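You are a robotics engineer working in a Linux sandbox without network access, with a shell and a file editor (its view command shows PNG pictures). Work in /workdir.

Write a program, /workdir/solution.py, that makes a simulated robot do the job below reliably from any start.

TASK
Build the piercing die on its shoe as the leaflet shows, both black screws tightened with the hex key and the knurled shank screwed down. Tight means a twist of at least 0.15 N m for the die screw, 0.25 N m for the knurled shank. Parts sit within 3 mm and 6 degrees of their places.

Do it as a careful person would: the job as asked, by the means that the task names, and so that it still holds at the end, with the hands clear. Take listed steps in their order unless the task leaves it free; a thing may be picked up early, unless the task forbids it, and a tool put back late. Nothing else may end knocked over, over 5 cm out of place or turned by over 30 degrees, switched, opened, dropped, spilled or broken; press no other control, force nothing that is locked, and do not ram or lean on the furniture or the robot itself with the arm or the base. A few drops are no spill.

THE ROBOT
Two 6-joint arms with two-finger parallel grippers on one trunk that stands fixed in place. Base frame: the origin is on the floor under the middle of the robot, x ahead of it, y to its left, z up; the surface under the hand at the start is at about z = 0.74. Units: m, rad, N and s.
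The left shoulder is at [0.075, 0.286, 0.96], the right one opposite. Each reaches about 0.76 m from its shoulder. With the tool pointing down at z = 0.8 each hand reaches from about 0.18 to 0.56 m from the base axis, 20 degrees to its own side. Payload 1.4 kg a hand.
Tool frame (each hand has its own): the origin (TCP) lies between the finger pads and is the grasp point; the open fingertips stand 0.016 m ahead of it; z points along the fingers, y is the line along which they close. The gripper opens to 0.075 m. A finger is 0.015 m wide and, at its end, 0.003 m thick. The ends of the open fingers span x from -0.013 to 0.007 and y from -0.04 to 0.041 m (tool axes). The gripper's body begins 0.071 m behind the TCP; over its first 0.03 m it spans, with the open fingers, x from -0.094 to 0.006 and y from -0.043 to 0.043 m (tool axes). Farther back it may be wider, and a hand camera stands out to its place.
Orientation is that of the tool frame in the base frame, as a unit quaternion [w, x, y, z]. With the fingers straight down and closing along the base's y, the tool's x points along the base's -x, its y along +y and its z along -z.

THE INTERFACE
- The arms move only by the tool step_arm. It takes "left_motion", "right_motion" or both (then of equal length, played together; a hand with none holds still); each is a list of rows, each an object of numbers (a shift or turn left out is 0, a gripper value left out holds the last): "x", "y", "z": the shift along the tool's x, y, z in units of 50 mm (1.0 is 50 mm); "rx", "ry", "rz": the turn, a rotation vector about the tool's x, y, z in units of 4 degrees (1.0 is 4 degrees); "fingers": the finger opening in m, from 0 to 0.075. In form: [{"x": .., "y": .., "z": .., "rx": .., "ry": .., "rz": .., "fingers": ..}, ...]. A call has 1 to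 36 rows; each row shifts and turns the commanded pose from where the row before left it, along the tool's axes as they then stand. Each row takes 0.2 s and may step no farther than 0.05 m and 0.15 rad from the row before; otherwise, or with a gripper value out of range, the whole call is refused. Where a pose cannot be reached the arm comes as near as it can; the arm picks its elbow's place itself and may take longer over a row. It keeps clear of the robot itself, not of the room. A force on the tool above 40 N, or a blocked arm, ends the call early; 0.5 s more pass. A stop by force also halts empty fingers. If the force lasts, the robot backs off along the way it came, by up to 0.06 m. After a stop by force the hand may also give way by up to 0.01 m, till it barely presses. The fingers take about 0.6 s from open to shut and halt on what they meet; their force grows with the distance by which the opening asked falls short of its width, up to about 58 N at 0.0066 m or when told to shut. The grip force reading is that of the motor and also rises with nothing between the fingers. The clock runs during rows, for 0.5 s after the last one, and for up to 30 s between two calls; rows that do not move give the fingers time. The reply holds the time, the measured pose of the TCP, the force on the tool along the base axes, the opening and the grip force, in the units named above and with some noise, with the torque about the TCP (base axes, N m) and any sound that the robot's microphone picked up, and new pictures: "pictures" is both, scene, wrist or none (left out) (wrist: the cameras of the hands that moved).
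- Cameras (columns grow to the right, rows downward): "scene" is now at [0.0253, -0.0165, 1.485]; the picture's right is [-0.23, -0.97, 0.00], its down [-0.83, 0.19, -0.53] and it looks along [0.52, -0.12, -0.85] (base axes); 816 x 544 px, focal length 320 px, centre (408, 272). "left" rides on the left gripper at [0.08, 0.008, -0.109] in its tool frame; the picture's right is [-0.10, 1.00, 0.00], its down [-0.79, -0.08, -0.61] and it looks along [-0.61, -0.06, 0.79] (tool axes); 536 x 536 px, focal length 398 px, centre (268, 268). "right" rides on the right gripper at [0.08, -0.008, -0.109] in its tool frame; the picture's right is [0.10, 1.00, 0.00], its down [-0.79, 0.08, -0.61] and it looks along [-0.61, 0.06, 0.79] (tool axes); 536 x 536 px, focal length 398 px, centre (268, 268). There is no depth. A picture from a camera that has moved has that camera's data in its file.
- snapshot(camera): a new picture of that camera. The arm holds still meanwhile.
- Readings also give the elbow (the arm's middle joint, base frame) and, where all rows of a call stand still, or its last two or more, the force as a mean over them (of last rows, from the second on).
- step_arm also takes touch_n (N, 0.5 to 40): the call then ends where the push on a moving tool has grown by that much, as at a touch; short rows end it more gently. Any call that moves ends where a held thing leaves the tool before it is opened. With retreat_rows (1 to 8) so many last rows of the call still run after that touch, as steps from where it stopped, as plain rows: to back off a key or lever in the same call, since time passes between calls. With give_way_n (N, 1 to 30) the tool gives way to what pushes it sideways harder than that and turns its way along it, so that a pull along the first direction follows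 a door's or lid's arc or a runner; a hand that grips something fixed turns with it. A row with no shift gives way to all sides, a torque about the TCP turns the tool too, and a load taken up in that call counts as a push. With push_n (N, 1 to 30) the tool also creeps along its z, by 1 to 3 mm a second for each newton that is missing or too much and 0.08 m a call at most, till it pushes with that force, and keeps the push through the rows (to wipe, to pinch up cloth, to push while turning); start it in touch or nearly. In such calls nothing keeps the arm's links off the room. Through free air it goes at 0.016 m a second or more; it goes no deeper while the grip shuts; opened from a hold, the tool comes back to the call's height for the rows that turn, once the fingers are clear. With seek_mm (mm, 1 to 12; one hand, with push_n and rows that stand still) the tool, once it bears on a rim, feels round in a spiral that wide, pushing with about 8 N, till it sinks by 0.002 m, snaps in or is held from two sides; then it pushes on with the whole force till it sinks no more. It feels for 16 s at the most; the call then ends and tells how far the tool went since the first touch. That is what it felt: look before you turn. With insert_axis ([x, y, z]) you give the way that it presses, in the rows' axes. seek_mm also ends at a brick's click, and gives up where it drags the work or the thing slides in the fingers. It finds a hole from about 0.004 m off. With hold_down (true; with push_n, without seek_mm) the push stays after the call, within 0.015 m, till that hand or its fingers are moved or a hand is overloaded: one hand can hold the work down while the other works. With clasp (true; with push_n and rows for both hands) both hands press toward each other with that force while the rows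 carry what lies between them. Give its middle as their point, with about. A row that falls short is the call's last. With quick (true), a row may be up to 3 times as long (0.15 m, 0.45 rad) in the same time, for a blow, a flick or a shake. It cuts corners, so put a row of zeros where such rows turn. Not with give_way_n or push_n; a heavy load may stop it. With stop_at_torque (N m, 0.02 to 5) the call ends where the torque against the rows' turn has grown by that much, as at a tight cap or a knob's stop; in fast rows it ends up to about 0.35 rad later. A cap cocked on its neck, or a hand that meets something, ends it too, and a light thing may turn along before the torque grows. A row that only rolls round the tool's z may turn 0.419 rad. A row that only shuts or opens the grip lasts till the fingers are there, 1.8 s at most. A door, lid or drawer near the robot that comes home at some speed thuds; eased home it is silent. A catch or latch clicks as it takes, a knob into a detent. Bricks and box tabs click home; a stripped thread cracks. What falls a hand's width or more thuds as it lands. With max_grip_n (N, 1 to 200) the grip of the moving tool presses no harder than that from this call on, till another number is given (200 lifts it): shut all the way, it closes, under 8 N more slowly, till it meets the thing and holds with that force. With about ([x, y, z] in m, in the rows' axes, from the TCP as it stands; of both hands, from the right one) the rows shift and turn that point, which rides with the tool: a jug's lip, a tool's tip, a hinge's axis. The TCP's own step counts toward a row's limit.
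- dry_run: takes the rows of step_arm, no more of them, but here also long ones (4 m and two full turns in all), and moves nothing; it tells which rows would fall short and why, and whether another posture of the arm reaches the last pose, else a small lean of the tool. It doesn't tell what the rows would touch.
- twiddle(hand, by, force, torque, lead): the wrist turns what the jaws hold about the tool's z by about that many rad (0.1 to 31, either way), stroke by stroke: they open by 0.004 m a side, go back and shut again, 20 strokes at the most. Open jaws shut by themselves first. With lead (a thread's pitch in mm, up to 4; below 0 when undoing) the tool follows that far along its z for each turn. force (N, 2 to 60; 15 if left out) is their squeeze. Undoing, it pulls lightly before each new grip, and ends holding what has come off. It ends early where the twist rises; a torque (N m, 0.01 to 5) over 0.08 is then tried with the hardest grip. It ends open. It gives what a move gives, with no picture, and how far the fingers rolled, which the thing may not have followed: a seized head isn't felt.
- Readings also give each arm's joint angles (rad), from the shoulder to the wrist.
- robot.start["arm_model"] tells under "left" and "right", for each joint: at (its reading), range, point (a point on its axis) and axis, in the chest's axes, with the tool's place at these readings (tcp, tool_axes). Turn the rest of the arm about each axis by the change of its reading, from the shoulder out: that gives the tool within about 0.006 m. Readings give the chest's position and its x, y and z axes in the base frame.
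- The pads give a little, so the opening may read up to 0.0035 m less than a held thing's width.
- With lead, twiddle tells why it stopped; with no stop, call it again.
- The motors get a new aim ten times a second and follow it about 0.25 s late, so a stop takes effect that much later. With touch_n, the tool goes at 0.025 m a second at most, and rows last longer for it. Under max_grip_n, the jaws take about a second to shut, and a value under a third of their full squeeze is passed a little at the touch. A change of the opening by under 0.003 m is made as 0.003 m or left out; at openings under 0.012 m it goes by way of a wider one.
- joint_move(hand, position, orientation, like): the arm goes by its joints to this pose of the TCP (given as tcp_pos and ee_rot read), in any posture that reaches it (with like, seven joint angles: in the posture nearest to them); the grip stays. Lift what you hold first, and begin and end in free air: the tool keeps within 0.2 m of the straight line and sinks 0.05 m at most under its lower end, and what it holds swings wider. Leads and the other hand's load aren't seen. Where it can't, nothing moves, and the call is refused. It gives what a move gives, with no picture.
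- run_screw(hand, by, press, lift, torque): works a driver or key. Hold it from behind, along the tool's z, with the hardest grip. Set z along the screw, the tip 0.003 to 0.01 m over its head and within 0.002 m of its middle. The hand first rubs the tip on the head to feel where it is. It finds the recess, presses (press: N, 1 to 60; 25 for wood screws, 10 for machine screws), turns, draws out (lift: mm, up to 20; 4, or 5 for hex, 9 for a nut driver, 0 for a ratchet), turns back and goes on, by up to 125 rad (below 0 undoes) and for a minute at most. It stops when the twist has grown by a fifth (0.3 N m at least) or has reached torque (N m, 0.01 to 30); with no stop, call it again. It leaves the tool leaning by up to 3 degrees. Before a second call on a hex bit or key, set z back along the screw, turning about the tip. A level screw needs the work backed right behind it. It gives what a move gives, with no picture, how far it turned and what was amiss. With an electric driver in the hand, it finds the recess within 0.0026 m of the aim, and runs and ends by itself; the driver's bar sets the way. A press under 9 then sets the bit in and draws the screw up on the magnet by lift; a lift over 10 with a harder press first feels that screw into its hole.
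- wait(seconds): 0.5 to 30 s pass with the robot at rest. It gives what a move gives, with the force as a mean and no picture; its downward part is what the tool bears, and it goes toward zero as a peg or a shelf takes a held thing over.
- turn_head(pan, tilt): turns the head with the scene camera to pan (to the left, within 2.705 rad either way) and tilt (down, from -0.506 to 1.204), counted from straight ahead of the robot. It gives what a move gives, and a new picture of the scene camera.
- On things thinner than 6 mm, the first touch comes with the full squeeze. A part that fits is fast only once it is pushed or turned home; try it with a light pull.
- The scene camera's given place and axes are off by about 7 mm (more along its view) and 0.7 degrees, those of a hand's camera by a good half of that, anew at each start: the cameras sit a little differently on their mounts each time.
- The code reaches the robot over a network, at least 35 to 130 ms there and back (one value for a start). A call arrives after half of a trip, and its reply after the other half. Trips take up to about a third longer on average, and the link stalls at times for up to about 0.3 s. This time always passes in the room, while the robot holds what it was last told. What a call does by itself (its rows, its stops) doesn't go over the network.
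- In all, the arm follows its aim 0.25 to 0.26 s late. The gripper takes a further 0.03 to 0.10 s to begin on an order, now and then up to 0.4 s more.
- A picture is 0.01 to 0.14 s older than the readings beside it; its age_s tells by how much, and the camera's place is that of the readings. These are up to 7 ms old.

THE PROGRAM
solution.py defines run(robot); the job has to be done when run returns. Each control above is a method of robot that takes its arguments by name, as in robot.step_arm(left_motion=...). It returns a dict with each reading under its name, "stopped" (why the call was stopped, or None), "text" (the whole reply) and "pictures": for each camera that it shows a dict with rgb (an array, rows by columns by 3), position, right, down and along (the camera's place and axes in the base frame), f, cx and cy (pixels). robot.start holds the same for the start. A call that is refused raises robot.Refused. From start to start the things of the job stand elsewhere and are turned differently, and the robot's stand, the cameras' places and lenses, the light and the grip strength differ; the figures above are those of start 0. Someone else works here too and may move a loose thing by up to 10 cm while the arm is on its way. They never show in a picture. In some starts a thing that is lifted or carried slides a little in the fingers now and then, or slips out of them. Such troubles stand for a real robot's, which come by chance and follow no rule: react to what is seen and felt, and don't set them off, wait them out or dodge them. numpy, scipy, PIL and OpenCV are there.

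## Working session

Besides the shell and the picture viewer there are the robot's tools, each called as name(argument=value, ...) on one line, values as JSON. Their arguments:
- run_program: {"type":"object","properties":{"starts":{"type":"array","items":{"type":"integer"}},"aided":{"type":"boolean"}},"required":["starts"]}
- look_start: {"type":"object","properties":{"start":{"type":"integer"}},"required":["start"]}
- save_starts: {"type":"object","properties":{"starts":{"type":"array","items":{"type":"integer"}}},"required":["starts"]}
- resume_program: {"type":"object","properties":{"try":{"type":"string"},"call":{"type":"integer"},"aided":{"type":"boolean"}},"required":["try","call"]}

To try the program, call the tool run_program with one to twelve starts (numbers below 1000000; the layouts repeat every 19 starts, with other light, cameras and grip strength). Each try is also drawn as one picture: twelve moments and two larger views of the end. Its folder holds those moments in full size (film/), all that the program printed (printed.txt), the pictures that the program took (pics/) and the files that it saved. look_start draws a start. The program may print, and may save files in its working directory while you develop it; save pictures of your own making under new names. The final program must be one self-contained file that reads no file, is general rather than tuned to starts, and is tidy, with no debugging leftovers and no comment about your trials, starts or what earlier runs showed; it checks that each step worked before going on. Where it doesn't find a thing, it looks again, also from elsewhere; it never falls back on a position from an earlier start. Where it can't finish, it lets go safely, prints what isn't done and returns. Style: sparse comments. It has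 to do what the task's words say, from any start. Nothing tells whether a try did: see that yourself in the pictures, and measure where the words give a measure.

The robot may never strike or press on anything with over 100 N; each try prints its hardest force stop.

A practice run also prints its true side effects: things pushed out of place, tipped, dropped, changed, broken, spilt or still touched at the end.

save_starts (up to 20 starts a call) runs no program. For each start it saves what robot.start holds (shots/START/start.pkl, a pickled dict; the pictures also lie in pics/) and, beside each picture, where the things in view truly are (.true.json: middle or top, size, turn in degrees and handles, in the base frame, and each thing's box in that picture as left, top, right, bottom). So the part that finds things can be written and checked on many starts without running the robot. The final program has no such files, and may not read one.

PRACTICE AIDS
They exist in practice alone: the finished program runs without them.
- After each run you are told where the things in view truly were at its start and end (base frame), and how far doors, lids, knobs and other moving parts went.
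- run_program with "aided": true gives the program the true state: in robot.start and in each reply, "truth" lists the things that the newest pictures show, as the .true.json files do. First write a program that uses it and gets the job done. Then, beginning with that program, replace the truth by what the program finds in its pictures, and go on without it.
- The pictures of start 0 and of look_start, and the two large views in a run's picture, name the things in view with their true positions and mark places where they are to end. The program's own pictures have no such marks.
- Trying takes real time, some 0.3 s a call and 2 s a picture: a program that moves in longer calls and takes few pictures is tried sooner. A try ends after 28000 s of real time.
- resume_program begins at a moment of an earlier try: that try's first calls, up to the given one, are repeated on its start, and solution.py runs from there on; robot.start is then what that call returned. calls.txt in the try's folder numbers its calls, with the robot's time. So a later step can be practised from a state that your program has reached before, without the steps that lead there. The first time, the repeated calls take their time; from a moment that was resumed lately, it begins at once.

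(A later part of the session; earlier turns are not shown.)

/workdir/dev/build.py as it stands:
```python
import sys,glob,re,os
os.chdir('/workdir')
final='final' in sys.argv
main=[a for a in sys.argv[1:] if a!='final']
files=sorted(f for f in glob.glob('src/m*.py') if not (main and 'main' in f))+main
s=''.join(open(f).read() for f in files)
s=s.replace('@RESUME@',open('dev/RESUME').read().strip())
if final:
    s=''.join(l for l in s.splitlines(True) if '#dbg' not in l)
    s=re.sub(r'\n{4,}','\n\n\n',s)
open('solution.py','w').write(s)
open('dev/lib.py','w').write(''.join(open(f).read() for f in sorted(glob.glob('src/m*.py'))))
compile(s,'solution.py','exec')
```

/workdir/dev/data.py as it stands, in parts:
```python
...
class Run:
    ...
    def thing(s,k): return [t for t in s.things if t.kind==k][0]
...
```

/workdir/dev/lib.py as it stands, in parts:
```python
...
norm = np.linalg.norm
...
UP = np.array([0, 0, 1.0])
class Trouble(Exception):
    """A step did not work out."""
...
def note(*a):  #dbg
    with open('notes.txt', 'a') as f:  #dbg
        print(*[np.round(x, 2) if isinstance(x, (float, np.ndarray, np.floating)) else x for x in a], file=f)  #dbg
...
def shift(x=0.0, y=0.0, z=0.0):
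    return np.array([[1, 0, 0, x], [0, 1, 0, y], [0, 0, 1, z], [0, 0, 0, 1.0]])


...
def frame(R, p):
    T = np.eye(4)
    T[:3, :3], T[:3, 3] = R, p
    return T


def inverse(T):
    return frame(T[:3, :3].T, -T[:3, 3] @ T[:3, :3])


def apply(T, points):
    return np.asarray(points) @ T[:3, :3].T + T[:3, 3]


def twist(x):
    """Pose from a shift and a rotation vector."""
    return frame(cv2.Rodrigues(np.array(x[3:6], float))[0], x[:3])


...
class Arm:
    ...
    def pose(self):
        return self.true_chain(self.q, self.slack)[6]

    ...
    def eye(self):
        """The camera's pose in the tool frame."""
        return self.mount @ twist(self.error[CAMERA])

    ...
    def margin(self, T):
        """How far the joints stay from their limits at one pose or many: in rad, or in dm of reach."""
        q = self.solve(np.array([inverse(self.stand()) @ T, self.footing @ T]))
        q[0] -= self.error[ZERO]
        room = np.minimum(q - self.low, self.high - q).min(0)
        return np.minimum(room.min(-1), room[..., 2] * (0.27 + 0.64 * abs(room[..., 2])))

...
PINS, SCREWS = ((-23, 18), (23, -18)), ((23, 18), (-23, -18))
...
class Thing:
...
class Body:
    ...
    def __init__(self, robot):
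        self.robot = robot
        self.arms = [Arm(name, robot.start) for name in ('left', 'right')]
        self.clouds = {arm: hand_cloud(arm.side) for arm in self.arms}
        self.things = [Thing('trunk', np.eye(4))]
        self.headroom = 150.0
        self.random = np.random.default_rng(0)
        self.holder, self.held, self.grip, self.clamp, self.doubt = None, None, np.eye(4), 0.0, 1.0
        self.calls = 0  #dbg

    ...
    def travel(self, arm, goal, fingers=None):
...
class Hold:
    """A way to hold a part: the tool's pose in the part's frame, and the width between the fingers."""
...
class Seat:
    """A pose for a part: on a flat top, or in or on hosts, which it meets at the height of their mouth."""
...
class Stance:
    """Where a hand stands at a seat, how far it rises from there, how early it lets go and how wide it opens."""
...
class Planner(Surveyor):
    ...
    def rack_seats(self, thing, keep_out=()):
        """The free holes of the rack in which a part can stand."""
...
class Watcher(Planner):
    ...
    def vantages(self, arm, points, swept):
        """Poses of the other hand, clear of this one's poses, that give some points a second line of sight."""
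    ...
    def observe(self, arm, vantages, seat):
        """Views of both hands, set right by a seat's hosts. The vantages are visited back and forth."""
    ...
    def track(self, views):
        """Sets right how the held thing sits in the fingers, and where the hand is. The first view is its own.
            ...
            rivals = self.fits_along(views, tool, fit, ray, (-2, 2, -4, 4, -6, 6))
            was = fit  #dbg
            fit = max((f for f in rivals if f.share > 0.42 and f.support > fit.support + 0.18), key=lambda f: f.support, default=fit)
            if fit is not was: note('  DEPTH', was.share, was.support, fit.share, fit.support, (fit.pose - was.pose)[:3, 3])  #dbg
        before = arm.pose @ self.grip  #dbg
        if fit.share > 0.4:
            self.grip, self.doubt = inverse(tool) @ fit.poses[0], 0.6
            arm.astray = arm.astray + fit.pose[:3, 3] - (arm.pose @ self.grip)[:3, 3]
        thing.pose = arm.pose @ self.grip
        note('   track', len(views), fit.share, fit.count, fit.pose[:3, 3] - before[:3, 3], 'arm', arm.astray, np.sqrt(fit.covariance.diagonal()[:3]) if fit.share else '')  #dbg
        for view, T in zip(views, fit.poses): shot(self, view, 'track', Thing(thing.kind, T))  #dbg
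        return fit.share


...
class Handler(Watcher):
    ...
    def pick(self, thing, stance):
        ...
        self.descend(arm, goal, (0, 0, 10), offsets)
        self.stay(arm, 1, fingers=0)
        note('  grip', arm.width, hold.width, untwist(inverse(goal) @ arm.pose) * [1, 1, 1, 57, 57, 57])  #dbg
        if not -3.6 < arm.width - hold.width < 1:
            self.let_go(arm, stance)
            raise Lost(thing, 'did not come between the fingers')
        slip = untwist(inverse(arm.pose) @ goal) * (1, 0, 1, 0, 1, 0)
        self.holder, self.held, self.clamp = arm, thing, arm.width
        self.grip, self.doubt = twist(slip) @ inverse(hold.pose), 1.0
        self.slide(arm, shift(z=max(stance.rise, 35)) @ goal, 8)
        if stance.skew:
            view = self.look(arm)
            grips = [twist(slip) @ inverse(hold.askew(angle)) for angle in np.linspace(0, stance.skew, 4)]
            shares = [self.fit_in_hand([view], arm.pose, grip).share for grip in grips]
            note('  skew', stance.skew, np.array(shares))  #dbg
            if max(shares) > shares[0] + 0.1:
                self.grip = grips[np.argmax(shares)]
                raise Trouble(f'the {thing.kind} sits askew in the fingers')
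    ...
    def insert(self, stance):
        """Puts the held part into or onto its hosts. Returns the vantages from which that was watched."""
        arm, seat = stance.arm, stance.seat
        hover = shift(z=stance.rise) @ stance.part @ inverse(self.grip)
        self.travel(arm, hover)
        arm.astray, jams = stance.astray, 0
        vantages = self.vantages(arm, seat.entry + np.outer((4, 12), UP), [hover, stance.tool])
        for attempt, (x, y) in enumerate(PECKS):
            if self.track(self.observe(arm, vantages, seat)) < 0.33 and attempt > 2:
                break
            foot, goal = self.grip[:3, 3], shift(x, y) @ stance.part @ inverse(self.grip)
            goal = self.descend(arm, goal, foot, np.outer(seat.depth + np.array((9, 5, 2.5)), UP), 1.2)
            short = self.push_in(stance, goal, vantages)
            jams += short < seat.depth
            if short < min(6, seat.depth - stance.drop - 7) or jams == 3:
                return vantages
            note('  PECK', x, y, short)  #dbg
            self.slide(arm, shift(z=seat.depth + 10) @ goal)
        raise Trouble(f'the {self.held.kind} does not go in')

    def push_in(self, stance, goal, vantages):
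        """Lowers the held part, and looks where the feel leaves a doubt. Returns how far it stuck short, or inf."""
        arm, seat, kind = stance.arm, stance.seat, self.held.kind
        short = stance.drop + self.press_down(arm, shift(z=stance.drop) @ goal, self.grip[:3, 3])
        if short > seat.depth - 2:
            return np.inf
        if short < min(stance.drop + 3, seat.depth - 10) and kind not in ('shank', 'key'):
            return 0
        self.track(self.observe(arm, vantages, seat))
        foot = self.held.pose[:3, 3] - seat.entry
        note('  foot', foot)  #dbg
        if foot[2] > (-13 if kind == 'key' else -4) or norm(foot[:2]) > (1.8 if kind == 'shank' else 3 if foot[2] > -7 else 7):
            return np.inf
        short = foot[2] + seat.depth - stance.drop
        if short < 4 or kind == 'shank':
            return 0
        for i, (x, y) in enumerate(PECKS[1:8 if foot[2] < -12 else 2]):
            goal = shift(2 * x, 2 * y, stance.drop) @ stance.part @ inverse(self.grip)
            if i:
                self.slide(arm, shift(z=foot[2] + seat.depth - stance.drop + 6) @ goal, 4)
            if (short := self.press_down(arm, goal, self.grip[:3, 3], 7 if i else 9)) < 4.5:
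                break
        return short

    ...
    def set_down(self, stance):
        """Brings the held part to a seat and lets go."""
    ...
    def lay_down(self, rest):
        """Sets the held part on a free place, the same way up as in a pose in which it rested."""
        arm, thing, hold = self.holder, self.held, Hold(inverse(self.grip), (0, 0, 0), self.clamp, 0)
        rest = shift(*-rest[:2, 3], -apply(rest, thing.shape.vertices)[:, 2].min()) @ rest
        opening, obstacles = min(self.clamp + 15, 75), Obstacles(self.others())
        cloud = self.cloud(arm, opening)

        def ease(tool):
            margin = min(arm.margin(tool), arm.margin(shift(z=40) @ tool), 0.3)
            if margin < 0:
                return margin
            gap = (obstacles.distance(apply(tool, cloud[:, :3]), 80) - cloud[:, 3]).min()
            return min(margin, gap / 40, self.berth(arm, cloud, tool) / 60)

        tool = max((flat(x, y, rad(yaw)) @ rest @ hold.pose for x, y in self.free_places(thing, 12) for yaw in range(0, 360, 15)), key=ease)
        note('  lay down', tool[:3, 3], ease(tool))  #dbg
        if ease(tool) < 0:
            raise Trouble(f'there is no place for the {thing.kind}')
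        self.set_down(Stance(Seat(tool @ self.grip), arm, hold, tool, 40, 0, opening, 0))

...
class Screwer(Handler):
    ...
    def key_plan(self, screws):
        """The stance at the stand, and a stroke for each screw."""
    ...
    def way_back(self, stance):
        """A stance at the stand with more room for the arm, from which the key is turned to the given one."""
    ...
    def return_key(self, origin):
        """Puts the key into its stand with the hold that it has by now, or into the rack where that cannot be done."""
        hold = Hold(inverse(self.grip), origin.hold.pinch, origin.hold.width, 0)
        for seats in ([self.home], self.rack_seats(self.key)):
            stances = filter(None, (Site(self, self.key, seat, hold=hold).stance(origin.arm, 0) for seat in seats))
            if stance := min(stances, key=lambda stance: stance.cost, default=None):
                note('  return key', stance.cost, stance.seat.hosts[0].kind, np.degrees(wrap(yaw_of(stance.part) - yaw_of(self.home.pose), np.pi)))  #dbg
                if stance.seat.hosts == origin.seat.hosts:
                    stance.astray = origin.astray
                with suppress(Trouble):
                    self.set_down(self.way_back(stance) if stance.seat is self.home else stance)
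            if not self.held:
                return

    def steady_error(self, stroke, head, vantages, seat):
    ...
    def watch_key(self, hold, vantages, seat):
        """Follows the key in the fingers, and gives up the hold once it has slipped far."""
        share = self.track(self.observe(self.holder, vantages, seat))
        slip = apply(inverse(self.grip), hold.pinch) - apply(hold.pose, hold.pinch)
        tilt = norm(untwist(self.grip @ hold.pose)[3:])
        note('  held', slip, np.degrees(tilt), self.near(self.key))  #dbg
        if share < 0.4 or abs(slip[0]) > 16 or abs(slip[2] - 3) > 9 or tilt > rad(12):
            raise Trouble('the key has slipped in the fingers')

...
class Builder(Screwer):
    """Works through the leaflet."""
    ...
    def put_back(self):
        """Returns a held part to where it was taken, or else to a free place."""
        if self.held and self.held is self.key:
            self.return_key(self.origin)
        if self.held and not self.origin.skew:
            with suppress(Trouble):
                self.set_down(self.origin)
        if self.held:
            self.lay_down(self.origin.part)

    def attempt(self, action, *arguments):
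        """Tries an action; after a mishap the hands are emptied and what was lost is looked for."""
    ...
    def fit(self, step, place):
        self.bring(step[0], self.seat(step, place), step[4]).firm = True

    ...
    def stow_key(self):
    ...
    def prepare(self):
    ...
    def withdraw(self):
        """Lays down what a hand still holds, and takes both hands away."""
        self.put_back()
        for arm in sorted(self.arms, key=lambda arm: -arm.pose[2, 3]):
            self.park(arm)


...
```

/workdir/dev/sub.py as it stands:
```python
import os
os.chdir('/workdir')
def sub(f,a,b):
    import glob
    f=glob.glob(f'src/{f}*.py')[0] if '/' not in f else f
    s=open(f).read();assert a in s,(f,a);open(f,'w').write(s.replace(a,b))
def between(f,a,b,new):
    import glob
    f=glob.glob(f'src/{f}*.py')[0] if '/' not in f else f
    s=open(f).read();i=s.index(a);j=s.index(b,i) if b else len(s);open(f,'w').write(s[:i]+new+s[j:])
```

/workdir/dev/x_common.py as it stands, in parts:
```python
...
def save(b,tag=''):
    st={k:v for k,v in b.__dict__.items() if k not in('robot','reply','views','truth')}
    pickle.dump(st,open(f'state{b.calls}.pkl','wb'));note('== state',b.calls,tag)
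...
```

```bash
cd /workdir; export OMP_NUM_THREADS=1; PYTHONPATH=dev python - <<'E'
from sub import *
sub('m5_',"""        self.holder, self.held, self.grip, self.clamp, self.doubt = None, None, np.eye(4), 0.0, 1.0
""","""        self.holder, self.held, self.grip, self.clamp = None, None, np.eye(4), 0.0
        self.doubt, self.key_adrift = 1.0, False
""")
sub('m8_',"""        thing.pose = arm.pose @ self.grip
        note('   track'""","""        thing.pose, self.key_adrift = arm.pose @ self.grip, thing is self.key and fit.share < 0.5
        note('   track'""")
sub('m8_',"""        self.grip, self.doubt = twist(slip) @ inverse(hold.pose), 1.0
""","""        self.grip, self.doubt, self.key_adrift = twist(slip) @ inverse(hold.pose), 1.0, False
""")
sub('m8_',"""            if self.track(self.observe(arm, vantages, seat)) < 0.33 and attempt > 2:
                break
""","""            if self.track(self.observe(arm, vantages, seat)) < 0.33 and attempt > 2 or self.key_adrift:
                break
""")
sub('m8_',"""        if foot[2] > (-13 if kind == 'key' else -4) or norm(foot[:2]) > (1.8 if kind == 'shank' else 3 if foot[2] > -7 else 7):
            return np.inf
""","""        play = 1.8 if kind == 'shank' else 3 if foot[2] > -7 else 7
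        if foot[2] > (-13 if kind == 'key' else -4) or norm(foot[:2]) > play or self.key_adrift:
            return np.inf
""")
sub('m8_',"""        self.set_down(Stance(Seat(tool @ self.grip), arm, hold, tool, 40, 0, opening, 0))""",
"""        self.set_down(Stance(Seat(tool @ self.grip, topples=thing is self.key), arm, hold, tool, 40, 0, opening, 0))""")
sub('m8b_',"""        for seats in ([self.home], self.rack_seats(self.key)):
            stances = filter(""","""        for seats in ([self.home], self.rack_seats(self.key)):
            if not self.held or self.key_adrift:
                return
            stances = filter(""")
sub('m8b_',"""                    self.set_down(self.way_back(stance) if stance.seat is self.home else stance)
            if not self.held:
                return
""","""                    self.set_down(self.way_back(stance) if stance.seat is self.home else stance)
""")
sub('m8b_',"        share = self.track(self.observe(self.holder, vantages, seat))\n","        self.track(self.observe(self.holder, vantages, seat))\n")
sub('m8b_',"if share < 0.4 or abs(slip[0]) > 16","if self.key_adrift or abs(slip[0]) > 16")
sub('m9_build',"        if self.held and not self.origin.skew:","        if self.held and not self.origin.skew and not self.key_adrift:")
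E
cat > dev/x_k.py <<'E'

def run(robot):
    b=Builder(robot)
    b.fetch_early=lambda:None
    b.prepare()
    t0=time.time()
    def bad():
        screws=[Thing('screw',b.shoe.pose@shift(*p,24.5)) for p in SCREWS]
        stance,strokes=b.key_plan(screws)
        b.origin=stance;hold=stance.hold
        off=Hold(shift(x=31*np.sign(hold.pose[0,3]+1e-9 ))@hold.pose,hold.pinch,18,0)
        s2=Stance(stance.seat,stance.arm,off,stance.part@off.pose,35,0,stance.opening,0)
        if stance.arm.margin(s2.tool)<0.02:
            off=Hold(shift(x=-31*np.sign(hold.pose[0,3]+1e-9 ))@hold.pose,hold.pinch,18,0)
            s2=Stance(stance.seat,stance.arm,off,stance.part@off.pose,35,0,stance.opening,0)
        b.pick(b.key,s2)
        b.grip=inverse(hold.pose)
        arm,stroke=stance.arm,strokes[0]
        head=apply(screws[0].pose,UP*29);seat=Seat(screws[0].pose,[b.shoe],50)
        b.travel(arm,shift(*head+14*UP)@frame(stroke.start[:3,:3],0)@inverse(b.grip))
        van=b.vantages(arm,head+np.outer((1,15,50),UP),[arm.pose])
        b.watch_key(hold,van,seat)
        raise Trouble('not noticed')
    try:
        b.attempt(bad)
        save(b,'stow')
        b.stow_key()
        b.stow_key()
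        print('stowed')
    except (Trouble,Lost) as e:
        print('GAVE UP',e);note('GAVE UP',e);save(b)
    b.withdraw()
    print('calls',b.calls,'real',round(time.time()-t0))
E
python dev/build.py dev/x_common.py dev/x_k.py
```

```text
(no output)
```

run_program(starts=[135,136,137,139,141,143], aided=true)

```text
start 135: the program crashed; ended at 260 s after 179 calls; force stops 0; side effects: none; picture: runs/074_start135/film.png
truly, at the start (base frame, m): guide pillar middle [0.393, 0.32, 0.801], turned -90.0 degrees; dowel pin middle [0.231, 0.273, 0.757], turned 53.0 degrees; die button middle [0.361, 0.134, 0.749], turned 57.0 degrees; die spring middle [0.341, -0.324, 0.765], turned -91.0 degrees; guide bush middle [0.2, -0.126, 0.753], turned 93.0 degrees; punch middle [0.542, 0.072, 0.764], turned -108.0 degrees; guide pillar middle [0.393, 0.27, 0.801], turned -90.0 degrees; dowel pin middle [0.272, -0.043, 0.757], turned 32.0 degrees; die button middle [0.365, 0.4, 0.752], turned 60.0 degrees; guide bush middle [0.491, -0.109, 0.753], turned 75.0 degrees; punch middle [0.415, 0.008, 0.764], turned -28.0 degrees; die block middle [0.395, -0.191, 0.748], turned -29.0 degrees; punch plate middle [0.331, -0.423, 0.749], turned -174.0 degrees; die screw middle [0.237, -0.056, 0.745], turned -50.0 degrees; die screw middle [0.496, 0.273, 0.745], turned -112.0 degrees; knurled shank middle [0.247, 0.439, 0.759], turned -4.0 degrees
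truly, at the end (base frame, m): guide pillar middle [0.393, 0.32, 0.801], turned -90.0 degrees; dowel pin middle [0.231, 0.273, 0.757], turned 53.0 degrees; die button middle [0.361, 0.134, 0.749], turned 57.0 degrees; die spring middle [0.341, -0.324, 0.765], turned -91.0 degrees; guide bush middle [0.2, -0.126, 0.753], turned 93.0 degrees; punch middle [0.542, 0.072, 0.764], turned -108.0 degrees; guide pillar middle [0.393, 0.27, 0.801], turned -90.0 degrees; dowel pin middle [0.272, -0.043, 0.757], turned 32.0 degrees; die button middle [0.365, 0.4, 0.752], turned 60.0 degrees; die spring middle [0.524, -0.286, 0.765], turned -66.0 degrees; guide bush middle [0.491, -0.109, 0.753], turned 75.0 degrees; punch middle [0.415, 0.008, 0.764], turned -28.0 degrees; die block middle [0.395, -0.191, 0.748], turned -29.0 degrees; punch plate middle [0.331, -0.423, 0.749], turned -174.0 degrees; die screw middle [0.237, -0.056, 0.745], turned -50.0 degrees; die screw middle [0.496, 0.273, 0.745], turned -112.0 degrees
Traceback (most recent call last):
  File "solution.py", line 2752, in run
    b.prepare()
    ~~~~~~~~~^^
  File "solution.py", line 2677, in prepare
    finish(self); save(self)  #dbg
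                  ~~~~^^^^^^
  File "solution.py", line 2725, in save
    pickle.dump(st,open(f'state{b.calls}.pkl','wb'));note('== state',b.calls,tag)
    ~~~~~~~~~~~^^^^^^^^^^^^^^^^^^^^^^^^^^^^^^^^^^^^^
AttributeError: Can't get local object 'run.<locals>.<lambda>'

start 136: the program crashed; ended at 246 s after 161 calls; force stops 0; side effects: none; picture: runs/074_start136/film.png
truly, at the start (base frame, m): guide pillar middle [0.443, 0.22, 0.801], turned -90.0 degrees; dowel pin middle [0.214, -0.033, 0.757], turned 19.0 degrees; die button middle [0.27, 0.173, 0.752], turned 64.0 degrees; die spring middle [0.275, -0.344, 0.765], turned 85.0 degrees; guide bush middle [0.586, -0.533, 0.753], turned -84.0 degrees; punch middle [0.564, -0.084, 0.764], turned 45.0 degrees; guide pillar middle [0.443, 0.17, 0.801], turned -90.0 degrees; dowel pin middle [0.381, 0.31, 0.757], turned 160.0 degrees; die button middle [0.482, -0.001, 0.752], turned -92.0 degrees; die spring middle [0.339, -0.284, 0.765], turned -128.0 degrees; guide bush middle [0.527, -0.191, 0.753], turned -89.0 degrees; punch middle [0.564, -0.021, 0.764], turned 122.0 degrees; die block middle [0.297, -0.119, 0.748], turned 11.0 degrees; punch plate middle [0.38, -0.488, 0.749], turned 91.0 degrees; die screw middle [0.441, 0.336, 0.745], turned 40.0 degrees; die screw middle [0.516, -0.066, 0.745], turned -145.0 degrees
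truly, at the end (base frame, m): guide pillar middle [0.443, 0.22, 0.801], turned -90.0 degrees; dowel pin middle [0.214, -0.033, 0.757], turned 19.0 degrees; die button middle [0.27, 0.173, 0.752], turned 64.0 degrees; die spring middle [0.275, -0.344, 0.765], turned 85.0 degrees; guide bush middle [0.586, -0.533, 0.753], turned -84.0 degrees; punch middle [0.564, -0.084, 0.764], turned 45.0 degrees; guide pillar middle [0.443, 0.17, 0.801], turned -90.0 degrees; dowel pin middle [0.381, 0.31, 0.757], turned 160.0 degrees; die button middle [0.482, -0.001, 0.752], turned -92.0 degrees; die spring middle [0.339, -0.284, 0.765], turned -128.0 degrees; guide bush middle [0.527, -0.191, 0.753], turned -89.0 degrees; punch middle [0.564, -0.021, 0.764], turned 122.0 degrees; die block middle [0.297, -0.119, 0.748], turned 11.0 degrees; punch plate middle [0.38, -0.488, 0.749], turned 91.0 degrees; die screw middle [0.441, 0.336, 0.745], turned 40.0 degrees; die screw middle [0.516, -0.066, 0.745], turned -145.0 degrees
Traceback (most recent call last):
  File "solution.py", line 2752, in run
    b.prepare()
    ~~~~~~~~~^^
  File "solution.py", line 2677, in prepare
    finish(self); save(self)  #dbg
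                  ~~~~^^^^^^
  File "solution.py", line 2725, in save
    pickle.dump(st,open(f'state{b.calls}.pkl','wb'));note('== state',b.calls,tag)
    ~~~~~~~~~~~^^^^^^^^^^^^^^^^^^^^^^^^^^^^^^^^^^^^^
AttributeError: Can't get local object 'run.<locals>.<lambda>'

start 137: the program crashed; ended at 244 s after 185 calls; force stops 0; side effects: none; picture: runs/074_start137/film.png
truly, at the start (base frame, m): dowel pin middle [0.36, 0.018, 0.757], turned 19.0 degrees; die button middle [0.666, 0.149, 0.752], turned -165.0 degrees; die spring middle [0.569, -0.287, 0.765], turned 66.0 degrees; guide bush middle [0.504, -0.299, 0.753], turned 91.0 degrees; punch middle [0.314, -0.094, 0.764], turned -107.0 degrees; guide pillar middle [0.493, 0.17, 0.801], turned -90.0 degrees; dowel pin middle [0.577, 0.118, 0.757], turned -4.0 degrees; die button middle [0.272, -0.011, 0.752], turned 10.0 degrees; die spring middle [0.627, -0.001, 0.765], turned -157.0 degrees; guide bush middle [0.748, -0.41, 0.753], turned 114.0 degrees; punch middle [0.547, -0.051, 0.764], turned 103.0 degrees; die block middle [0.393, -0.288, 0.748], turned 119.0 degrees; punch plate middle [0.405, -0.465, 0.749], turned -74.0 degrees; die screw middle [0.342, -0.04, 0.745], turned 161.0 degrees; die screw middle [0.533, 0.017, 0.745], turned 152.0 degrees; knurled shank middle [0.304, -0.141, 0.759], turned 68.0 degrees
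truly, at the end (base frame, m): guide pillar middle [0.493, 0.22, 0.801], turned -90.0 degrees; dowel pin middle [0.36, 0.018, 0.757], turned 19.0 degrees; die button middle [0.666, 0.149, 0.752], turned -165.0 degrees; die spring middle [0.569, -0.287, 0.765], turned 66.0 degrees; guide bush middle [0.504, -0.299, 0.753], turned 91.0 degrees; punch middle [0.314, -0.094, 0.764], turned -107.0 degrees; guide pillar middle [0.493, 0.17, 0.801], turned -90.0 degrees; dowel pin middle [0.577, 0.118, 0.757], turned -4.0 degrees; die button middle [0.272, -0.011, 0.752], turned 10.0 degrees; die spring middle [0.627, -0.001, 0.765], turned -157.0 degrees; guide bush middle [0.748, -0.41, 0.753], turned 114.0 degrees; punch middle [0.547, -0.051, 0.764], turned 103.0 degrees; die block middle [0.393, -0.288, 0.748], turned 119.0 degrees; punch plate middle [0.405, -0.465, 0.749], turned -74.0 degrees; die screw middle [0.342, -0.04, 0.745], turned 161.0 degrees; die screw middle [0.533, 0.017, 0.745], turned 152.0 degrees
Traceback (most recent call last):
  File "solution.py", line 2752, in run
    b.prepare()
    ~~~~~~~~~^^
  File "solution.py", line 2677, in prepare
    finish(self); save(self)  #dbg
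                  ~~~~^^^^^^
  File "solution.py", line 2725, in save
    pickle.dump(st,open(f'state{b.calls}.pkl','wb'));note('== state',b.calls,tag)
    ~~~~~~~~~~~^^^^^^^^^^^^^^^^^^^^^^^^^^^^^^^^^^^^^
AttributeError: Can't get local object 'run.<locals>.<lambda>'

start 139: the program crashed; ended at 248 s after 176 calls; force stops 0; side effects: none; picture: runs/074_start139/film.png
truly, at the start (base frame, m): guide pillar middle [0.543, 0.27, 0.801], turned -90.0 degrees; dowel pin middle [0.603, 0.152, 0.757], turned 38.0 degrees; die button middle [0.339, 0.273, 0.752], turned -14.0 degrees; die spring middle [0.474, -0.258, 0.765], turned -132.0 degrees; guide bush middle [0.628, -0.336, 0.753], turned 16.0 degrees; punch middle [0.405, 0.367, 0.764], turned -26.0 degrees; guide pillar middle [0.543, 0.22, 0.801], turned -90.0 degrees; dowel pin middle [0.429, 0.021, 0.757], turned 0.0 degrees; die button middle [0.73, 0.241, 0.752], turned 157.0 degrees; die spring middle [0.609, -0.072, 0.765], turned -179.0 degrees; guide bush middle [0.415, -0.262, 0.753], turned 161.0 degrees; punch middle [0.541, -0.199, 0.764], turned 98.0 degrees; die block middle [0.629, 0.056, 0.748], turned -148.0 degrees; punch plate middle [0.466, -0.541, 0.749], turned -8.0 degrees; die screw middle [0.334, 0.219, 0.745], turned -16.0 degrees; die screw middle [0.346, 0.116, 0.745], turned 129.0 degrees
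truly, at the end (base frame, m): guide pillar middle [0.543, 0.27, 0.801], turned -90.0 degrees; dowel pin middle [0.603, 0.152, 0.757], turned 38.0 degrees; die button middle [0.339, 0.273, 0.752], turned -14.0 degrees; die spring middle [0.474, -0.258, 0.765], turned -132.0 degrees; guide bush middle [0.628, -0.336, 0.753], turned 16.0 degrees; punch middle [0.405, 0.367, 0.764], turned -26.0 degrees; guide pillar middle [0.543, 0.22, 0.801], turned -90.0 degrees; dowel pin middle [0.429, 0.021, 0.757], turned 0.0 degrees; die button middle [0.73, 0.241, 0.752], turned 157.0 degrees; die spring middle [0.609, -0.072, 0.765], turned -179.0 degrees; guide bush middle [0.415, -0.262, 0.753], turned 161.0 degrees; punch middle [0.541, -0.199, 0.764], turned 98.0 degrees; die block middle [0.629, 0.056, 0.748], turned -148.0 degrees; punch plate middle [0.466, -0.541, 0.749], turned -8.0 degrees; die screw middle [0.334, 0.219, 0.745], turned -16.0 degrees; die screw middle [0.346, 0.116, 0.745], turned 129.0 degrees
Traceback (most recent call last):
  File "solution.py", line 2752, in run
    b.prepare()
    ~~~~~~~~~^^
  File "solution.py", line 2677, in prepare
    finish(self); save(self)  #dbg
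                  ~~~~^^^^^^
  File "solution.py", line 2725, in save
    pickle.dump(st,open(f'state{b.calls}.pkl','wb'));note('== state',b.calls,tag)
    ~~~~~~~~~~~^^^^^^^^^^^^^^^^^^^^^^^^^^^^^^^^^^^^^
AttributeError: Can't get local object 'run.<locals>.<lambda>'

start 141: the program crashed; ended at 250 s after 187 calls; force stops 0; side effects: none; picture: runs/074_start141/film.png
truly, at the start (base frame, m): guide pillar middle [0.493, 0.32, 0.801], turned -90.0 degrees; dowel pin middle [0.578, 0.173, 0.757], turned -164.0 degrees; die button middle [0.311, 0.144, 0.752], turned 121.0 degrees; die spring middle [0.607, -0.239, 0.765], turned 77.0 degrees; guide bush middle [0.518, -0.176, 0.753], turned -167.0 degrees; punch middle [0.601, 0.296, 0.764], turned -117.0 degrees; guide pillar middle [0.493, 0.27, 0.801], turned -90.0 degrees; dowel pin middle [0.329, 0.372, 0.757], turned 111.0 degrees; die button middle [0.54, 0.021, 0.752], turned 141.0 degrees; die spring middle [0.589, -0.068, 0.765], turned 35.0 degrees; guide bush middle [0.616, -0.126, 0.753], turned 105.0 degrees; punch middle [0.446, -0.161, 0.764], turned 142.0 degrees; die block middle [0.35, -0.155, 0.748], turned 166.0 degrees; punch plate middle [0.458, -0.31, 0.749], turned 104.0 degrees; die screw middle [0.285, 0.324, 0.745], turned -95.0 degrees; die screw middle [0.286, 0.267, 0.745], turned 93.0 degrees
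truly, at the end (base frame, m): guide pillar middle [0.493, 0.32, 0.801], turned -90.0 degrees; dowel pin middle [0.578, 0.173, 0.757], turned -164.0 degrees; die button middle [0.311, 0.144, 0.752], turned 121.0 degrees; die spring middle [0.607, -0.239, 0.765], turned 77.0 degrees; guide bush middle [0.518, -0.176, 0.753], turned -167.0 degrees; punch middle [0.601, 0.296, 0.764], turned -117.0 degrees; guide pillar middle [0.493, 0.27, 0.801], turned -90.0 degrees; dowel pin middle [0.329, 0.372, 0.757], turned 111.0 degrees; die button middle [0.54, 0.021, 0.752], turned 141.0 degrees; die spring middle [0.589, -0.068, 0.765], turned 35.0 degrees; guide bush middle [0.616, -0.126, 0.753], turned 105.0 degrees; punch middle [0.446, -0.161, 0.764], turned 142.0 degrees; die block middle [0.35, -0.155, 0.748], turned 166.0 degrees; punch plate middle [0.458, -0.31, 0.749], turned 104.0 degrees; die screw middle [0.285, 0.324, 0.745], turned -95.0 degrees; die screw middle [0.286, 0.267, 0.745], turned 93.0 degrees
Traceback (most recent call last):
  File "solution.py", line 2752, in run
    b.prepare()
    ~~~~~~~~~^^
  File "solution.py", line 2677, in prepare
    finish(self); save(self)  #dbg
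                  ~~~~^^^^^^
  File "solution.py", line 2725, in save
    pickle.dump(st,open(f'state{b.calls}.pkl','wb'));note('== state',b.calls,tag)
    ~~~~~~~~~~~^^^^^^^^^^^^^^^^^^^^^^^^^^^^^^^^^^^^^
AttributeError: Can't get local object 'run.<locals>.<lambda>'

start 143: the program crashed; ended at 392 s after 327 calls; force stops 0; side effects: none; picture: runs/074_start143/film.png
truly, at the start (base frame, m): guide pillar middle [0.543, 0.22, 0.801], turned -90.0 degrees; dowel pin middle [0.587, -0.014, 0.757], turned -38.0 degrees; die button middle [0.43, -0.002, 0.752], turned 83.0 degrees; guide bush middle [0.374, -0.194, 0.753], turned -37.0 degrees; punch middle [0.368, -0.016, 0.764], turned 57.0 degrees; guide pillar middle [0.543, 0.17, 0.801], turned -90.0 degrees; dowel pin middle [0.521, 0.28, 0.745], turned 91.0 degrees; die button middle [0.406, -0.114, 0.752], turned 1.0 degrees; die spring middle [0.428, -0.058, 0.765], turned 76.0 degrees; punch middle [0.556, 0.062, 0.764], turned 72.0 degrees; die block middle [0.523, -0.293, 0.748], turned -118.0 degrees; punch plate middle [0.394, -0.373, 0.749], turned 59.0 degrees; die screw middle [0.587, 0.175, 0.745], turned 67.0 degrees; knurled shank middle [0.631, 0.066, 0.759], turned 138.0 degrees; red hex key middle [0.618, -0.49, 0.805], turned -90.0 degrees
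truly, at the end (base frame, m): guide pillar middle [0.543, 0.22, 0.801], turned -90.0 degrees; dowel pin middle [0.587, -0.014, 0.757], turned -38.0 degrees; die button middle [0.43, -0.002, 0.752], turned 83.0 degrees; die spring middle [0.738, -0.426, 0.765], turned 32.0 degrees; guide bush middle [0.374, -0.194, 0.753], turned -37.0 degrees; punch middle [0.368, -0.016, 0.764], turned 57.0 degrees; guide pillar middle [0.543, 0.17, 0.801], turned -90.0 degrees; dowel pin middle [0.521, 0.28, 0.745], turned 91.0 degrees; die button middle [0.406, -0.114, 0.752], turned 1.0 degrees; die spring middle [0.428, -0.058, 0.765], turned 76.0 degrees; guide bush middle [0.627, -0.362, 0.753], turned -163.0 degrees; punch middle [0.556, 0.062, 0.764], turned 72.0 degrees; die block middle [0.523, -0.293, 0.748], turned -118.0 degrees; punch plate middle [0.394, -0.373, 0.749], turned 59.0 degrees; die screw middle [0.684, 0.146, 0.745], turned -37.0 degrees; knurled shank middle [0.631, 0.066, 0.759], turned 138.0 degrees
Traceback (most recent call last):
  File "solution.py", line 2752, in run
    b.prepare()
    ~~~~~~~~~^^
  File "solution.py", line 2677, in prepare
    finish(self); save(self)  #dbg
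                  ~~~~^^^^^^
  File "solution.py", line 2725, in save
    pickle.dump(st,open(f'state{b.calls}.pkl','wb'));note('== state',b.calls,tag)
    ~~~~~~~~~~~^^^^^^^^^^^^^^^^^^^^^^^^^^^^^^^^^^^^^
AttributeError: Can't get local object 'run.<locals>.<lambda>'
```

```bash
cd /workdir; export OMP_NUM_THREADS=1; sed -i 's/    b.fetch_early=lambda:None/    Builder.fetch_early=lambda s:None/' dev/x_k.py; python dev/build.py dev/x_common.py dev/x_k.py; cat > dev/k3.py <<'E'
from lib import *
import lib,pickle,glob
for f in sorted(glob.glob('/workdir/runs/072_start1*/state*.pkl'),key=lambda f:(f.split('/')[-2],int(f.split('state')[-1][:-4]))):
    pass
print('ok')
E
rm -rf runs/074*/shots
```

```text
(no output)
```

run_program(starts=[135,136,137,139,141,144], aided=true)

```text
start 135: the program ran to its end; ended at 1204 s after 784 calls; force stops 0; side effects: none; picture: runs/075_start135/film.png
truly, at the start (base frame, m): guide pillar middle [0.393, 0.32, 0.801], turned -90.0 degrees; dowel pin middle [0.231, 0.273, 0.757], turned 53.0 degrees; die button middle [0.361, 0.134, 0.749], turned 57.0 degrees; die spring middle [0.341, -0.324, 0.765], turned -91.0 degrees; guide bush middle [0.2, -0.126, 0.753], turned 93.0 degrees; punch middle [0.542, 0.072, 0.764], turned -108.0 degrees; guide pillar middle [0.393, 0.27, 0.801], turned -90.0 degrees; dowel pin middle [0.272, -0.043, 0.757], turned 32.0 degrees; die button middle [0.365, 0.4, 0.752], turned 60.0 degrees; guide bush middle [0.491, -0.109, 0.753], turned 75.0 degrees; punch middle [0.415, 0.008, 0.764], turned -28.0 degrees; die block middle [0.395, -0.191, 0.748], turned -29.0 degrees; punch plate middle [0.331, -0.423, 0.749], turned -174.0 degrees; die screw middle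 [0.237, -0.056, 0.745], turned -50.0 degrees; die screw middle [0.496, 0.273, 0.745], turned -112.0 degrees; knurled shank middle [0.247, 0.439, 0.759], turned -4.0 degrees
truly, at the end (base frame, m): guide pillar middle [0.393, 0.32, 0.801], turned -90.0 degrees; dowel pin middle [0.231, 0.273, 0.757], turned 53.0 degrees; die button middle [0.361, 0.134, 0.749], turned 57.0 degrees; die spring middle [0.341, -0.324, 0.765], turned -91.0 degrees; guide bush middle [0.2, -0.126, 0.753], turned 93.0 degrees; punch middle [0.542, 0.072, 0.764], turned -108.0 degrees; guide pillar middle [0.393, 0.27, 0.801], turned -90.0 degrees; dowel pin middle [0.272, -0.043, 0.757], turned 32.0 degrees; die button middle [0.365, 0.4, 0.752], turned 60.0 degrees; die spring middle [0.524, -0.286, 0.765], turned -66.0 degrees; guide bush middle [0.491, -0.109, 0.753], turned 75.0 degrees; punch middle [0.415, 0.008, 0.764], turned -28.0 degrees; die block middle [0.395, -0.191, 0.748], turned -29.0 degrees; punch plate middle [0.331, -0.423, 0.749], turned -174.0 degrees; die screw middle [0.237, -0.056, 0.745], turned -50.0 degrees; die screw middle [0.496, 0.273, 0.745], turned -112.0 degrees
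Mishap: the key has slipped in the fingers.
Mishap: the key is not where it was.
Mishap: the key did not come between the fingers.
Mishap: the key did not come between the fingers.
Mishap: the key did not come between the fingers.
Mishap: the key did not come between the fingers.
Mishap: the key did not come between the fingers.
Mishap: the key lies otherwise than it seemed.
Mishap: the key did not come between the fingers.
Mishap: the key did not come between the fingers.
Mishap: the key lies otherwise than it seemed.
Mishap: the key lies otherwise than it seemed.
Mishap: the key lies otherwise than it seemed.
GAVE UP the key could not be brought to its place
calls 784 real 407

start 136: the program ran to its end; ended at 556 s after 389 calls; force stops 0; side effects: none; picture: runs/075_start136/film.png
truly, at the start (base frame, m): guide pillar middle [0.443, 0.22, 0.801], turned -90.0 degrees; dowel pin middle [0.214, -0.033, 0.757], turned 19.0 degrees; die button middle [0.27, 0.173, 0.752], turned 64.0 degrees; die spring middle [0.275, -0.344, 0.765], turned 85.0 degrees; guide bush middle [0.586, -0.533, 0.753], turned -84.0 degrees; punch middle [0.564, -0.084, 0.764], turned 45.0 degrees; guide pillar middle [0.443, 0.17, 0.801], turned -90.0 degrees; dowel pin middle [0.381, 0.31, 0.757], turned 160.0 degrees; die button middle [0.482, -0.001, 0.752], turned -92.0 degrees; die spring middle [0.339, -0.284, 0.765], turned -128.0 degrees; guide bush middle [0.527, -0.191, 0.753], turned -89.0 degrees; punch middle [0.564, -0.021, 0.764], turned 122.0 degrees; die block middle [0.297, -0.119, 0.748], turned 11.0 degrees; punch plate middle [0.38, -0.488, 0.749], turned 91.0 degrees; die screw middle [0.441, 0.336, 0.745], turned 40.0 degrees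; die screw middle [0.516, -0.066, 0.745], turned -145.0 degrees
truly, at the end (base frame, m): guide pillar middle [0.443, 0.22, 0.801], turned -90.0 degrees; dowel pin middle [0.214, -0.033, 0.757], turned 19.0 degrees; die button middle [0.27, 0.173, 0.752], turned 64.0 degrees; die spring middle [0.275, -0.344, 0.765], turned 85.0 degrees; guide bush middle [0.586, -0.533, 0.753], turned -84.0 degrees; punch middle [0.564, -0.084, 0.764], turned 45.0 degrees; guide pillar middle [0.443, 0.17, 0.801], turned -90.0 degrees; dowel pin middle [0.381, 0.31, 0.757], turned 160.0 degrees; die button middle [0.482, -0.001, 0.752], turned -92.0 degrees; die spring middle [0.339, -0.284, 0.765], turned -128.0 degrees; guide bush middle [0.527, -0.191, 0.753], turned -89.0 degrees; punch middle [0.564, -0.021, 0.764], turned 122.0 degrees; die block middle [0.297, -0.119, 0.748], turned 11.0 degrees; punch plate middle [0.38, -0.488, 0.749], turned 91.0 degrees; die screw middle [0.441, 0.336, 0.745], turned 40.0 degrees; die screw middle [0.516, -0.066, 0.745], turned -145.0 degrees
Mishap: the key has slipped in the fingers.
Mishap: the key is not where it was.
stowed
calls 389 real 144

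start 137: the program ran to its end; ended at 368 s after 265 calls; force stops 0; side effects: none; picture: runs/075_start137/film.png
truly, at the start (base frame, m): dowel pin middle [0.36, 0.018, 0.757], turned 19.0 degrees; die button middle [0.666, 0.149, 0.752], turned -165.0 degrees; die spring middle [0.569, -0.287, 0.765], turned 66.0 degrees; guide bush middle [0.504, -0.299, 0.753], turned 91.0 degrees; punch middle [0.314, -0.094, 0.764], turned -107.0 degrees; guide pillar middle [0.493, 0.17, 0.801], turned -90.0 degrees; dowel pin middle [0.577, 0.118, 0.757], turned -4.0 degrees; die button middle [0.272, -0.011, 0.752], turned 10.0 degrees; die spring middle [0.627, -0.001, 0.765], turned -157.0 degrees; guide bush middle [0.748, -0.41, 0.753], turned 114.0 degrees; punch middle [0.547, -0.051, 0.764], turned 103.0 degrees; die block middle [0.393, -0.288, 0.748], turned 119.0 degrees; punch plate middle [0.405, -0.465, 0.749], turned -74.0 degrees; die screw middle [0.342, -0.04, 0.745], turned 161.0 degrees; die screw middle [0.533, 0.017, 0.745], turned 152.0 degrees; knurled shank middle [0.304, -0.141, 0.759], turned 68.0 degrees
truly, at the end (base frame, m): guide pillar middle [0.493, 0.22, 0.801], turned -90.0 degrees; dowel pin middle [0.36, 0.018, 0.757], turned 19.0 degrees; die button middle [0.666, 0.149, 0.752], turned -165.0 degrees; die spring middle [0.569, -0.287, 0.765], turned 66.0 degrees; guide bush middle [0.504, -0.299, 0.753], turned 91.0 degrees; punch middle [0.314, -0.094, 0.764], turned -107.0 degrees; guide pillar middle [0.493, 0.17, 0.801], turned -90.0 degrees; dowel pin middle [0.577, 0.118, 0.757], turned -4.0 degrees; die button middle [0.272, -0.011, 0.752], turned 10.0 degrees; die spring middle [0.627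, -0.001, 0.765], turned -157.0 degrees; guide bush middle [0.748, -0.41, 0.753], turned 114.0 degrees; punch middle [0.547, -0.051, 0.764], turned 103.0 degrees; die block middle [0.393, -0.288, 0.748], turned 119.0 degrees; punch plate middle [0.405, -0.465, 0.749], turned -74.0 degrees; die screw middle [0.342, -0.04, 0.745], turned 161.0 degrees; die screw middle [0.533, 0.017, 0.745], turned 152.0 degrees
Mishap: not noticed.
stowed
calls 265 real 70

start 139: the program ran to its end; ended at 383 s after 270 calls; force stops 0; side effects: none; picture: runs/075_start139/film.png
truly, at the start (base frame, m): guide pillar middle [0.543, 0.27, 0.801], turned -90.0 degrees; dowel pin middle [0.603, 0.152, 0.757], turned 38.0 degrees; die button middle [0.339, 0.273, 0.752], turned -14.0 degrees; die spring middle [0.474, -0.258, 0.765], turned -132.0 degrees; guide bush middle [0.628, -0.336, 0.753], turned 16.0 degrees; punch middle [0.405, 0.367, 0.764], turned -26.0 degrees; guide pillar middle [0.543, 0.22, 0.801], turned -90.0 degrees; dowel pin middle [0.429, 0.021, 0.757], turned 0.0 degrees; die button middle [0.73, 0.241, 0.752], turned 157.0 degrees; die spring middle [0.609, -0.072, 0.765], turned -179.0 degrees; guide bush middle [0.415, -0.262, 0.753], turned 161.0 degrees; punch middle [0.541, -0.199, 0.764], turned 98.0 degrees; die block middle [0.629, 0.056, 0.748], turned -148.0 degrees; punch plate middle [0.466, -0.541, 0.749], turned -8.0 degrees; die screw middle [0.334, 0.219, 0.745], turned -16.0 degrees; die screw middle [0.346, 0.116, 0.745], turned 129.0 degrees
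truly, at the end (base frame, m): guide pillar middle [0.543, 0.27, 0.801], turned -90.0 degrees; dowel pin middle [0.603, 0.152, 0.757], turned 38.0 degrees; die button middle [0.339, 0.273, 0.752], turned -14.0 degrees; die spring middle [0.474, -0.258, 0.765], turned -132.0 degrees; guide bush middle [0.628, -0.336, 0.753], turned 16.0 degrees; punch middle [0.405, 0.367, 0.764], turned -26.0 degrees; guide pillar middle [0.543, 0.22, 0.801], turned -90.0 degrees; dowel pin middle [0.429, 0.021, 0.757], turned 0.0 degrees; die button middle [0.73, 0.241, 0.752], turned 157.0 degrees; die spring middle [0.609, -0.072, 0.765], turned -179.0 degrees; guide bush middle [0.415, -0.262, 0.753], turned 161.0 degrees; punch middle [0.541, -0.199, 0.764], turned 98.0 degrees; die block middle [0.629, 0.056, 0.748], turned -148.0 degrees; punch plate middle [0.466, -0.541, 0.749], turned -8.0 degrees; die screw middle [0.334, 0.219, 0.745], turned -16.0 degrees; die screw middle [0.346, 0.116, 0.745], turned 129.0 degrees
Mishap: not noticed.
stowed
calls 270 real 80

start 141: the program ran to its end; ended at 525 s after 504 calls; force stops 0; side effects: none; picture: runs/075_start141/film.png
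truly, at the start (base frame, m): guide pillar middle [0.493, 0.32, 0.801], turned -90.0 degrees; dowel pin middle [0.578, 0.173, 0.757], turned -164.0 degrees; die button middle [0.311, 0.144, 0.752], turned 121.0 degrees; die spring middle [0.607, -0.239, 0.765], turned 77.0 degrees; guide bush middle [0.518, -0.176, 0.753], turned -167.0 degrees; punch middle [0.601, 0.296, 0.764], turned -117.0 degrees; guide pillar middle [0.493, 0.27, 0.801], turned -90.0 degrees; dowel pin middle [0.329, 0.372, 0.757], turned 111.0 degrees; die button middle [0.54, 0.021, 0.752], turned 141.0 degrees; die spring middle [0.589, -0.068, 0.765], turned 35.0 degrees; guide bush middle [0.616, -0.126, 0.753], turned 105.0 degrees; punch middle [0.446, -0.161, 0.764], turned 142.0 degrees; die block middle [0.35, -0.155, 0.748], turned 166.0 degrees; punch plate middle [0.458, -0.31, 0.749], turned 104.0 degrees; die screw middle [0.285, 0.324, 0.745], turned -95.0 degrees; die screw middle [0.286, 0.267, 0.745], turned 93.0 degrees
truly, at the end (base frame, m): guide pillar middle [0.493, 0.32, 0.801], turned -90.0 degrees; dowel pin middle [0.578, 0.173, 0.757], turned -164.0 degrees; die button middle [0.311, 0.144, 0.752], turned 121.0 degrees; die spring middle [0.607, -0.239, 0.765], turned 77.0 degrees; guide bush middle [0.518, -0.176, 0.753], turned -167.0 degrees; punch middle [0.601, 0.296, 0.764], turned -117.0 degrees; guide pillar middle [0.493, 0.27, 0.801], turned -90.0 degrees; dowel pin middle [0.329, 0.372, 0.757], turned 111.0 degrees; die button middle [0.54, 0.021, 0.752], turned 141.0 degrees; die spring middle [0.589, -0.068, 0.765], turned 35.0 degrees; guide bush middle [0.616, -0.126, 0.753], turned 105.0 degrees; punch middle [0.446, -0.161, 0.764], turned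 142.0 degrees; die block middle [0.35, -0.155, 0.748], turned 166.0 degrees; punch plate middle [0.458, -0.31, 0.749], turned 104.0 degrees; die screw middle [0.285, 0.324, 0.745], turned -95.0 degrees; die screw middle [0.286, 0.267, 0.745], turned 93.0 degrees
Mishap: the key has slipped in the fingers.
GAVE UP the right hand lands on something
calls 504 real 180

start 144: the program ran to its end; ended at 950 s after 838 calls; force stops 0; side effects: none; picture: runs/075_start144/film.png
truly, at the start (base frame, m): guide pillar middle [0.493, 0.02, 0.801], turned -90.0 degrees; dowel pin middle [0.47, -0.145, 0.745], turned 91.0 degrees; die button middle [0.592, -0.227, 0.752], turned -157.0 degrees; die spring middle [0.593, -0.31, 0.765], turned -51.0 degrees; guide bush middle [0.563, -0.41, 0.753], turned 141.0 degrees; punch middle [0.268, -0.139, 0.764], turned -49.0 degrees; guide pillar middle [0.493, -0.03, 0.801], turned -90.0 degrees; dowel pin middle [0.273, 0.0, 0.757], turned 141.0 degrees; die button middle [0.393, -0.187, 0.752], turned 148.0 degrees; die spring middle [0.371, -0.68, 0.765], turned -109.0 degrees; guide bush middle [0.343, -0.433, 0.753], turned -73.0 degrees; punch middle [0.297, -0.04, 0.764], turned 120.0 degrees; die block middle [0.565, -0.508, 0.748], turned 109.0 degrees; punch plate middle [0.391, -0.557, 0.749], turned 34.0 degrees; die screw middle [0.33, -0.108, 0.745], turned -119.0 degrees; die screw middle [0.548, -0.163, 0.745], turned 70.0 degrees
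truly, at the end (base frame, m): guide pillar middle [0.493, 0.02, 0.801], turned -90.0 degrees; dowel pin middle [0.47, -0.145, 0.745], turned 91.0 degrees; die button middle [0.592, -0.227, 0.752], turned -157.0 degrees; die spring middle [0.593, -0.31, 0.765], turned -51.0 degrees; guide bush middle [0.563, -0.41, 0.753], turned 141.0 degrees; punch middle [0.268, -0.139, 0.764], turned -49.0 degrees; guide pillar middle [0.493, -0.03, 0.801], turned -90.0 degrees; dowel pin middle [0.273, 0.0, 0.757], turned 141.0 degrees; die button middle [0.393, -0.187, 0.752], turned 148.0 degrees; die spring middle [0.371, -0.68, 0.765], turned -109.0 degrees; guide bush middle [0.343, -0.433, 0.753], turned -73.0 degrees; punch middle [0.297, -0.04, 0.764], turned 120.0 degrees; die block middle [0.565, -0.508, 0.748], turned 109.0 degrees; punch plate middle [0.391, -0.557, 0.749], turned 34.0 degrees; die screw middle [0.33, -0.108, 0.745], turned -119.0 degrees; die screw middle [0.548, -0.163, 0.745], turned 70.0 degrees
Mishap: not noticed.
Mishap: the key is not where it was.
Mishap: the key did not come between the fingers.
Mishap: the key did not come between the fingers.
Mishap: the key did not come between the fingers.
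Mishap: the key did not come between the fingers.
Mishap: the key lies otherwise than it seemed.
Mishap: the key is not where it was.
Mishap: the key is not where it was.
Mishap: the key did not come between the fingers.
Mishap: the key is not where it was.
Mishap: the key did not come between the fingers.
Mishap: the key did not come between the fingers.
Mishap: the key did not come between the fingers.
GAVE UP the key could not be brought to its place
calls 838 real 317
```

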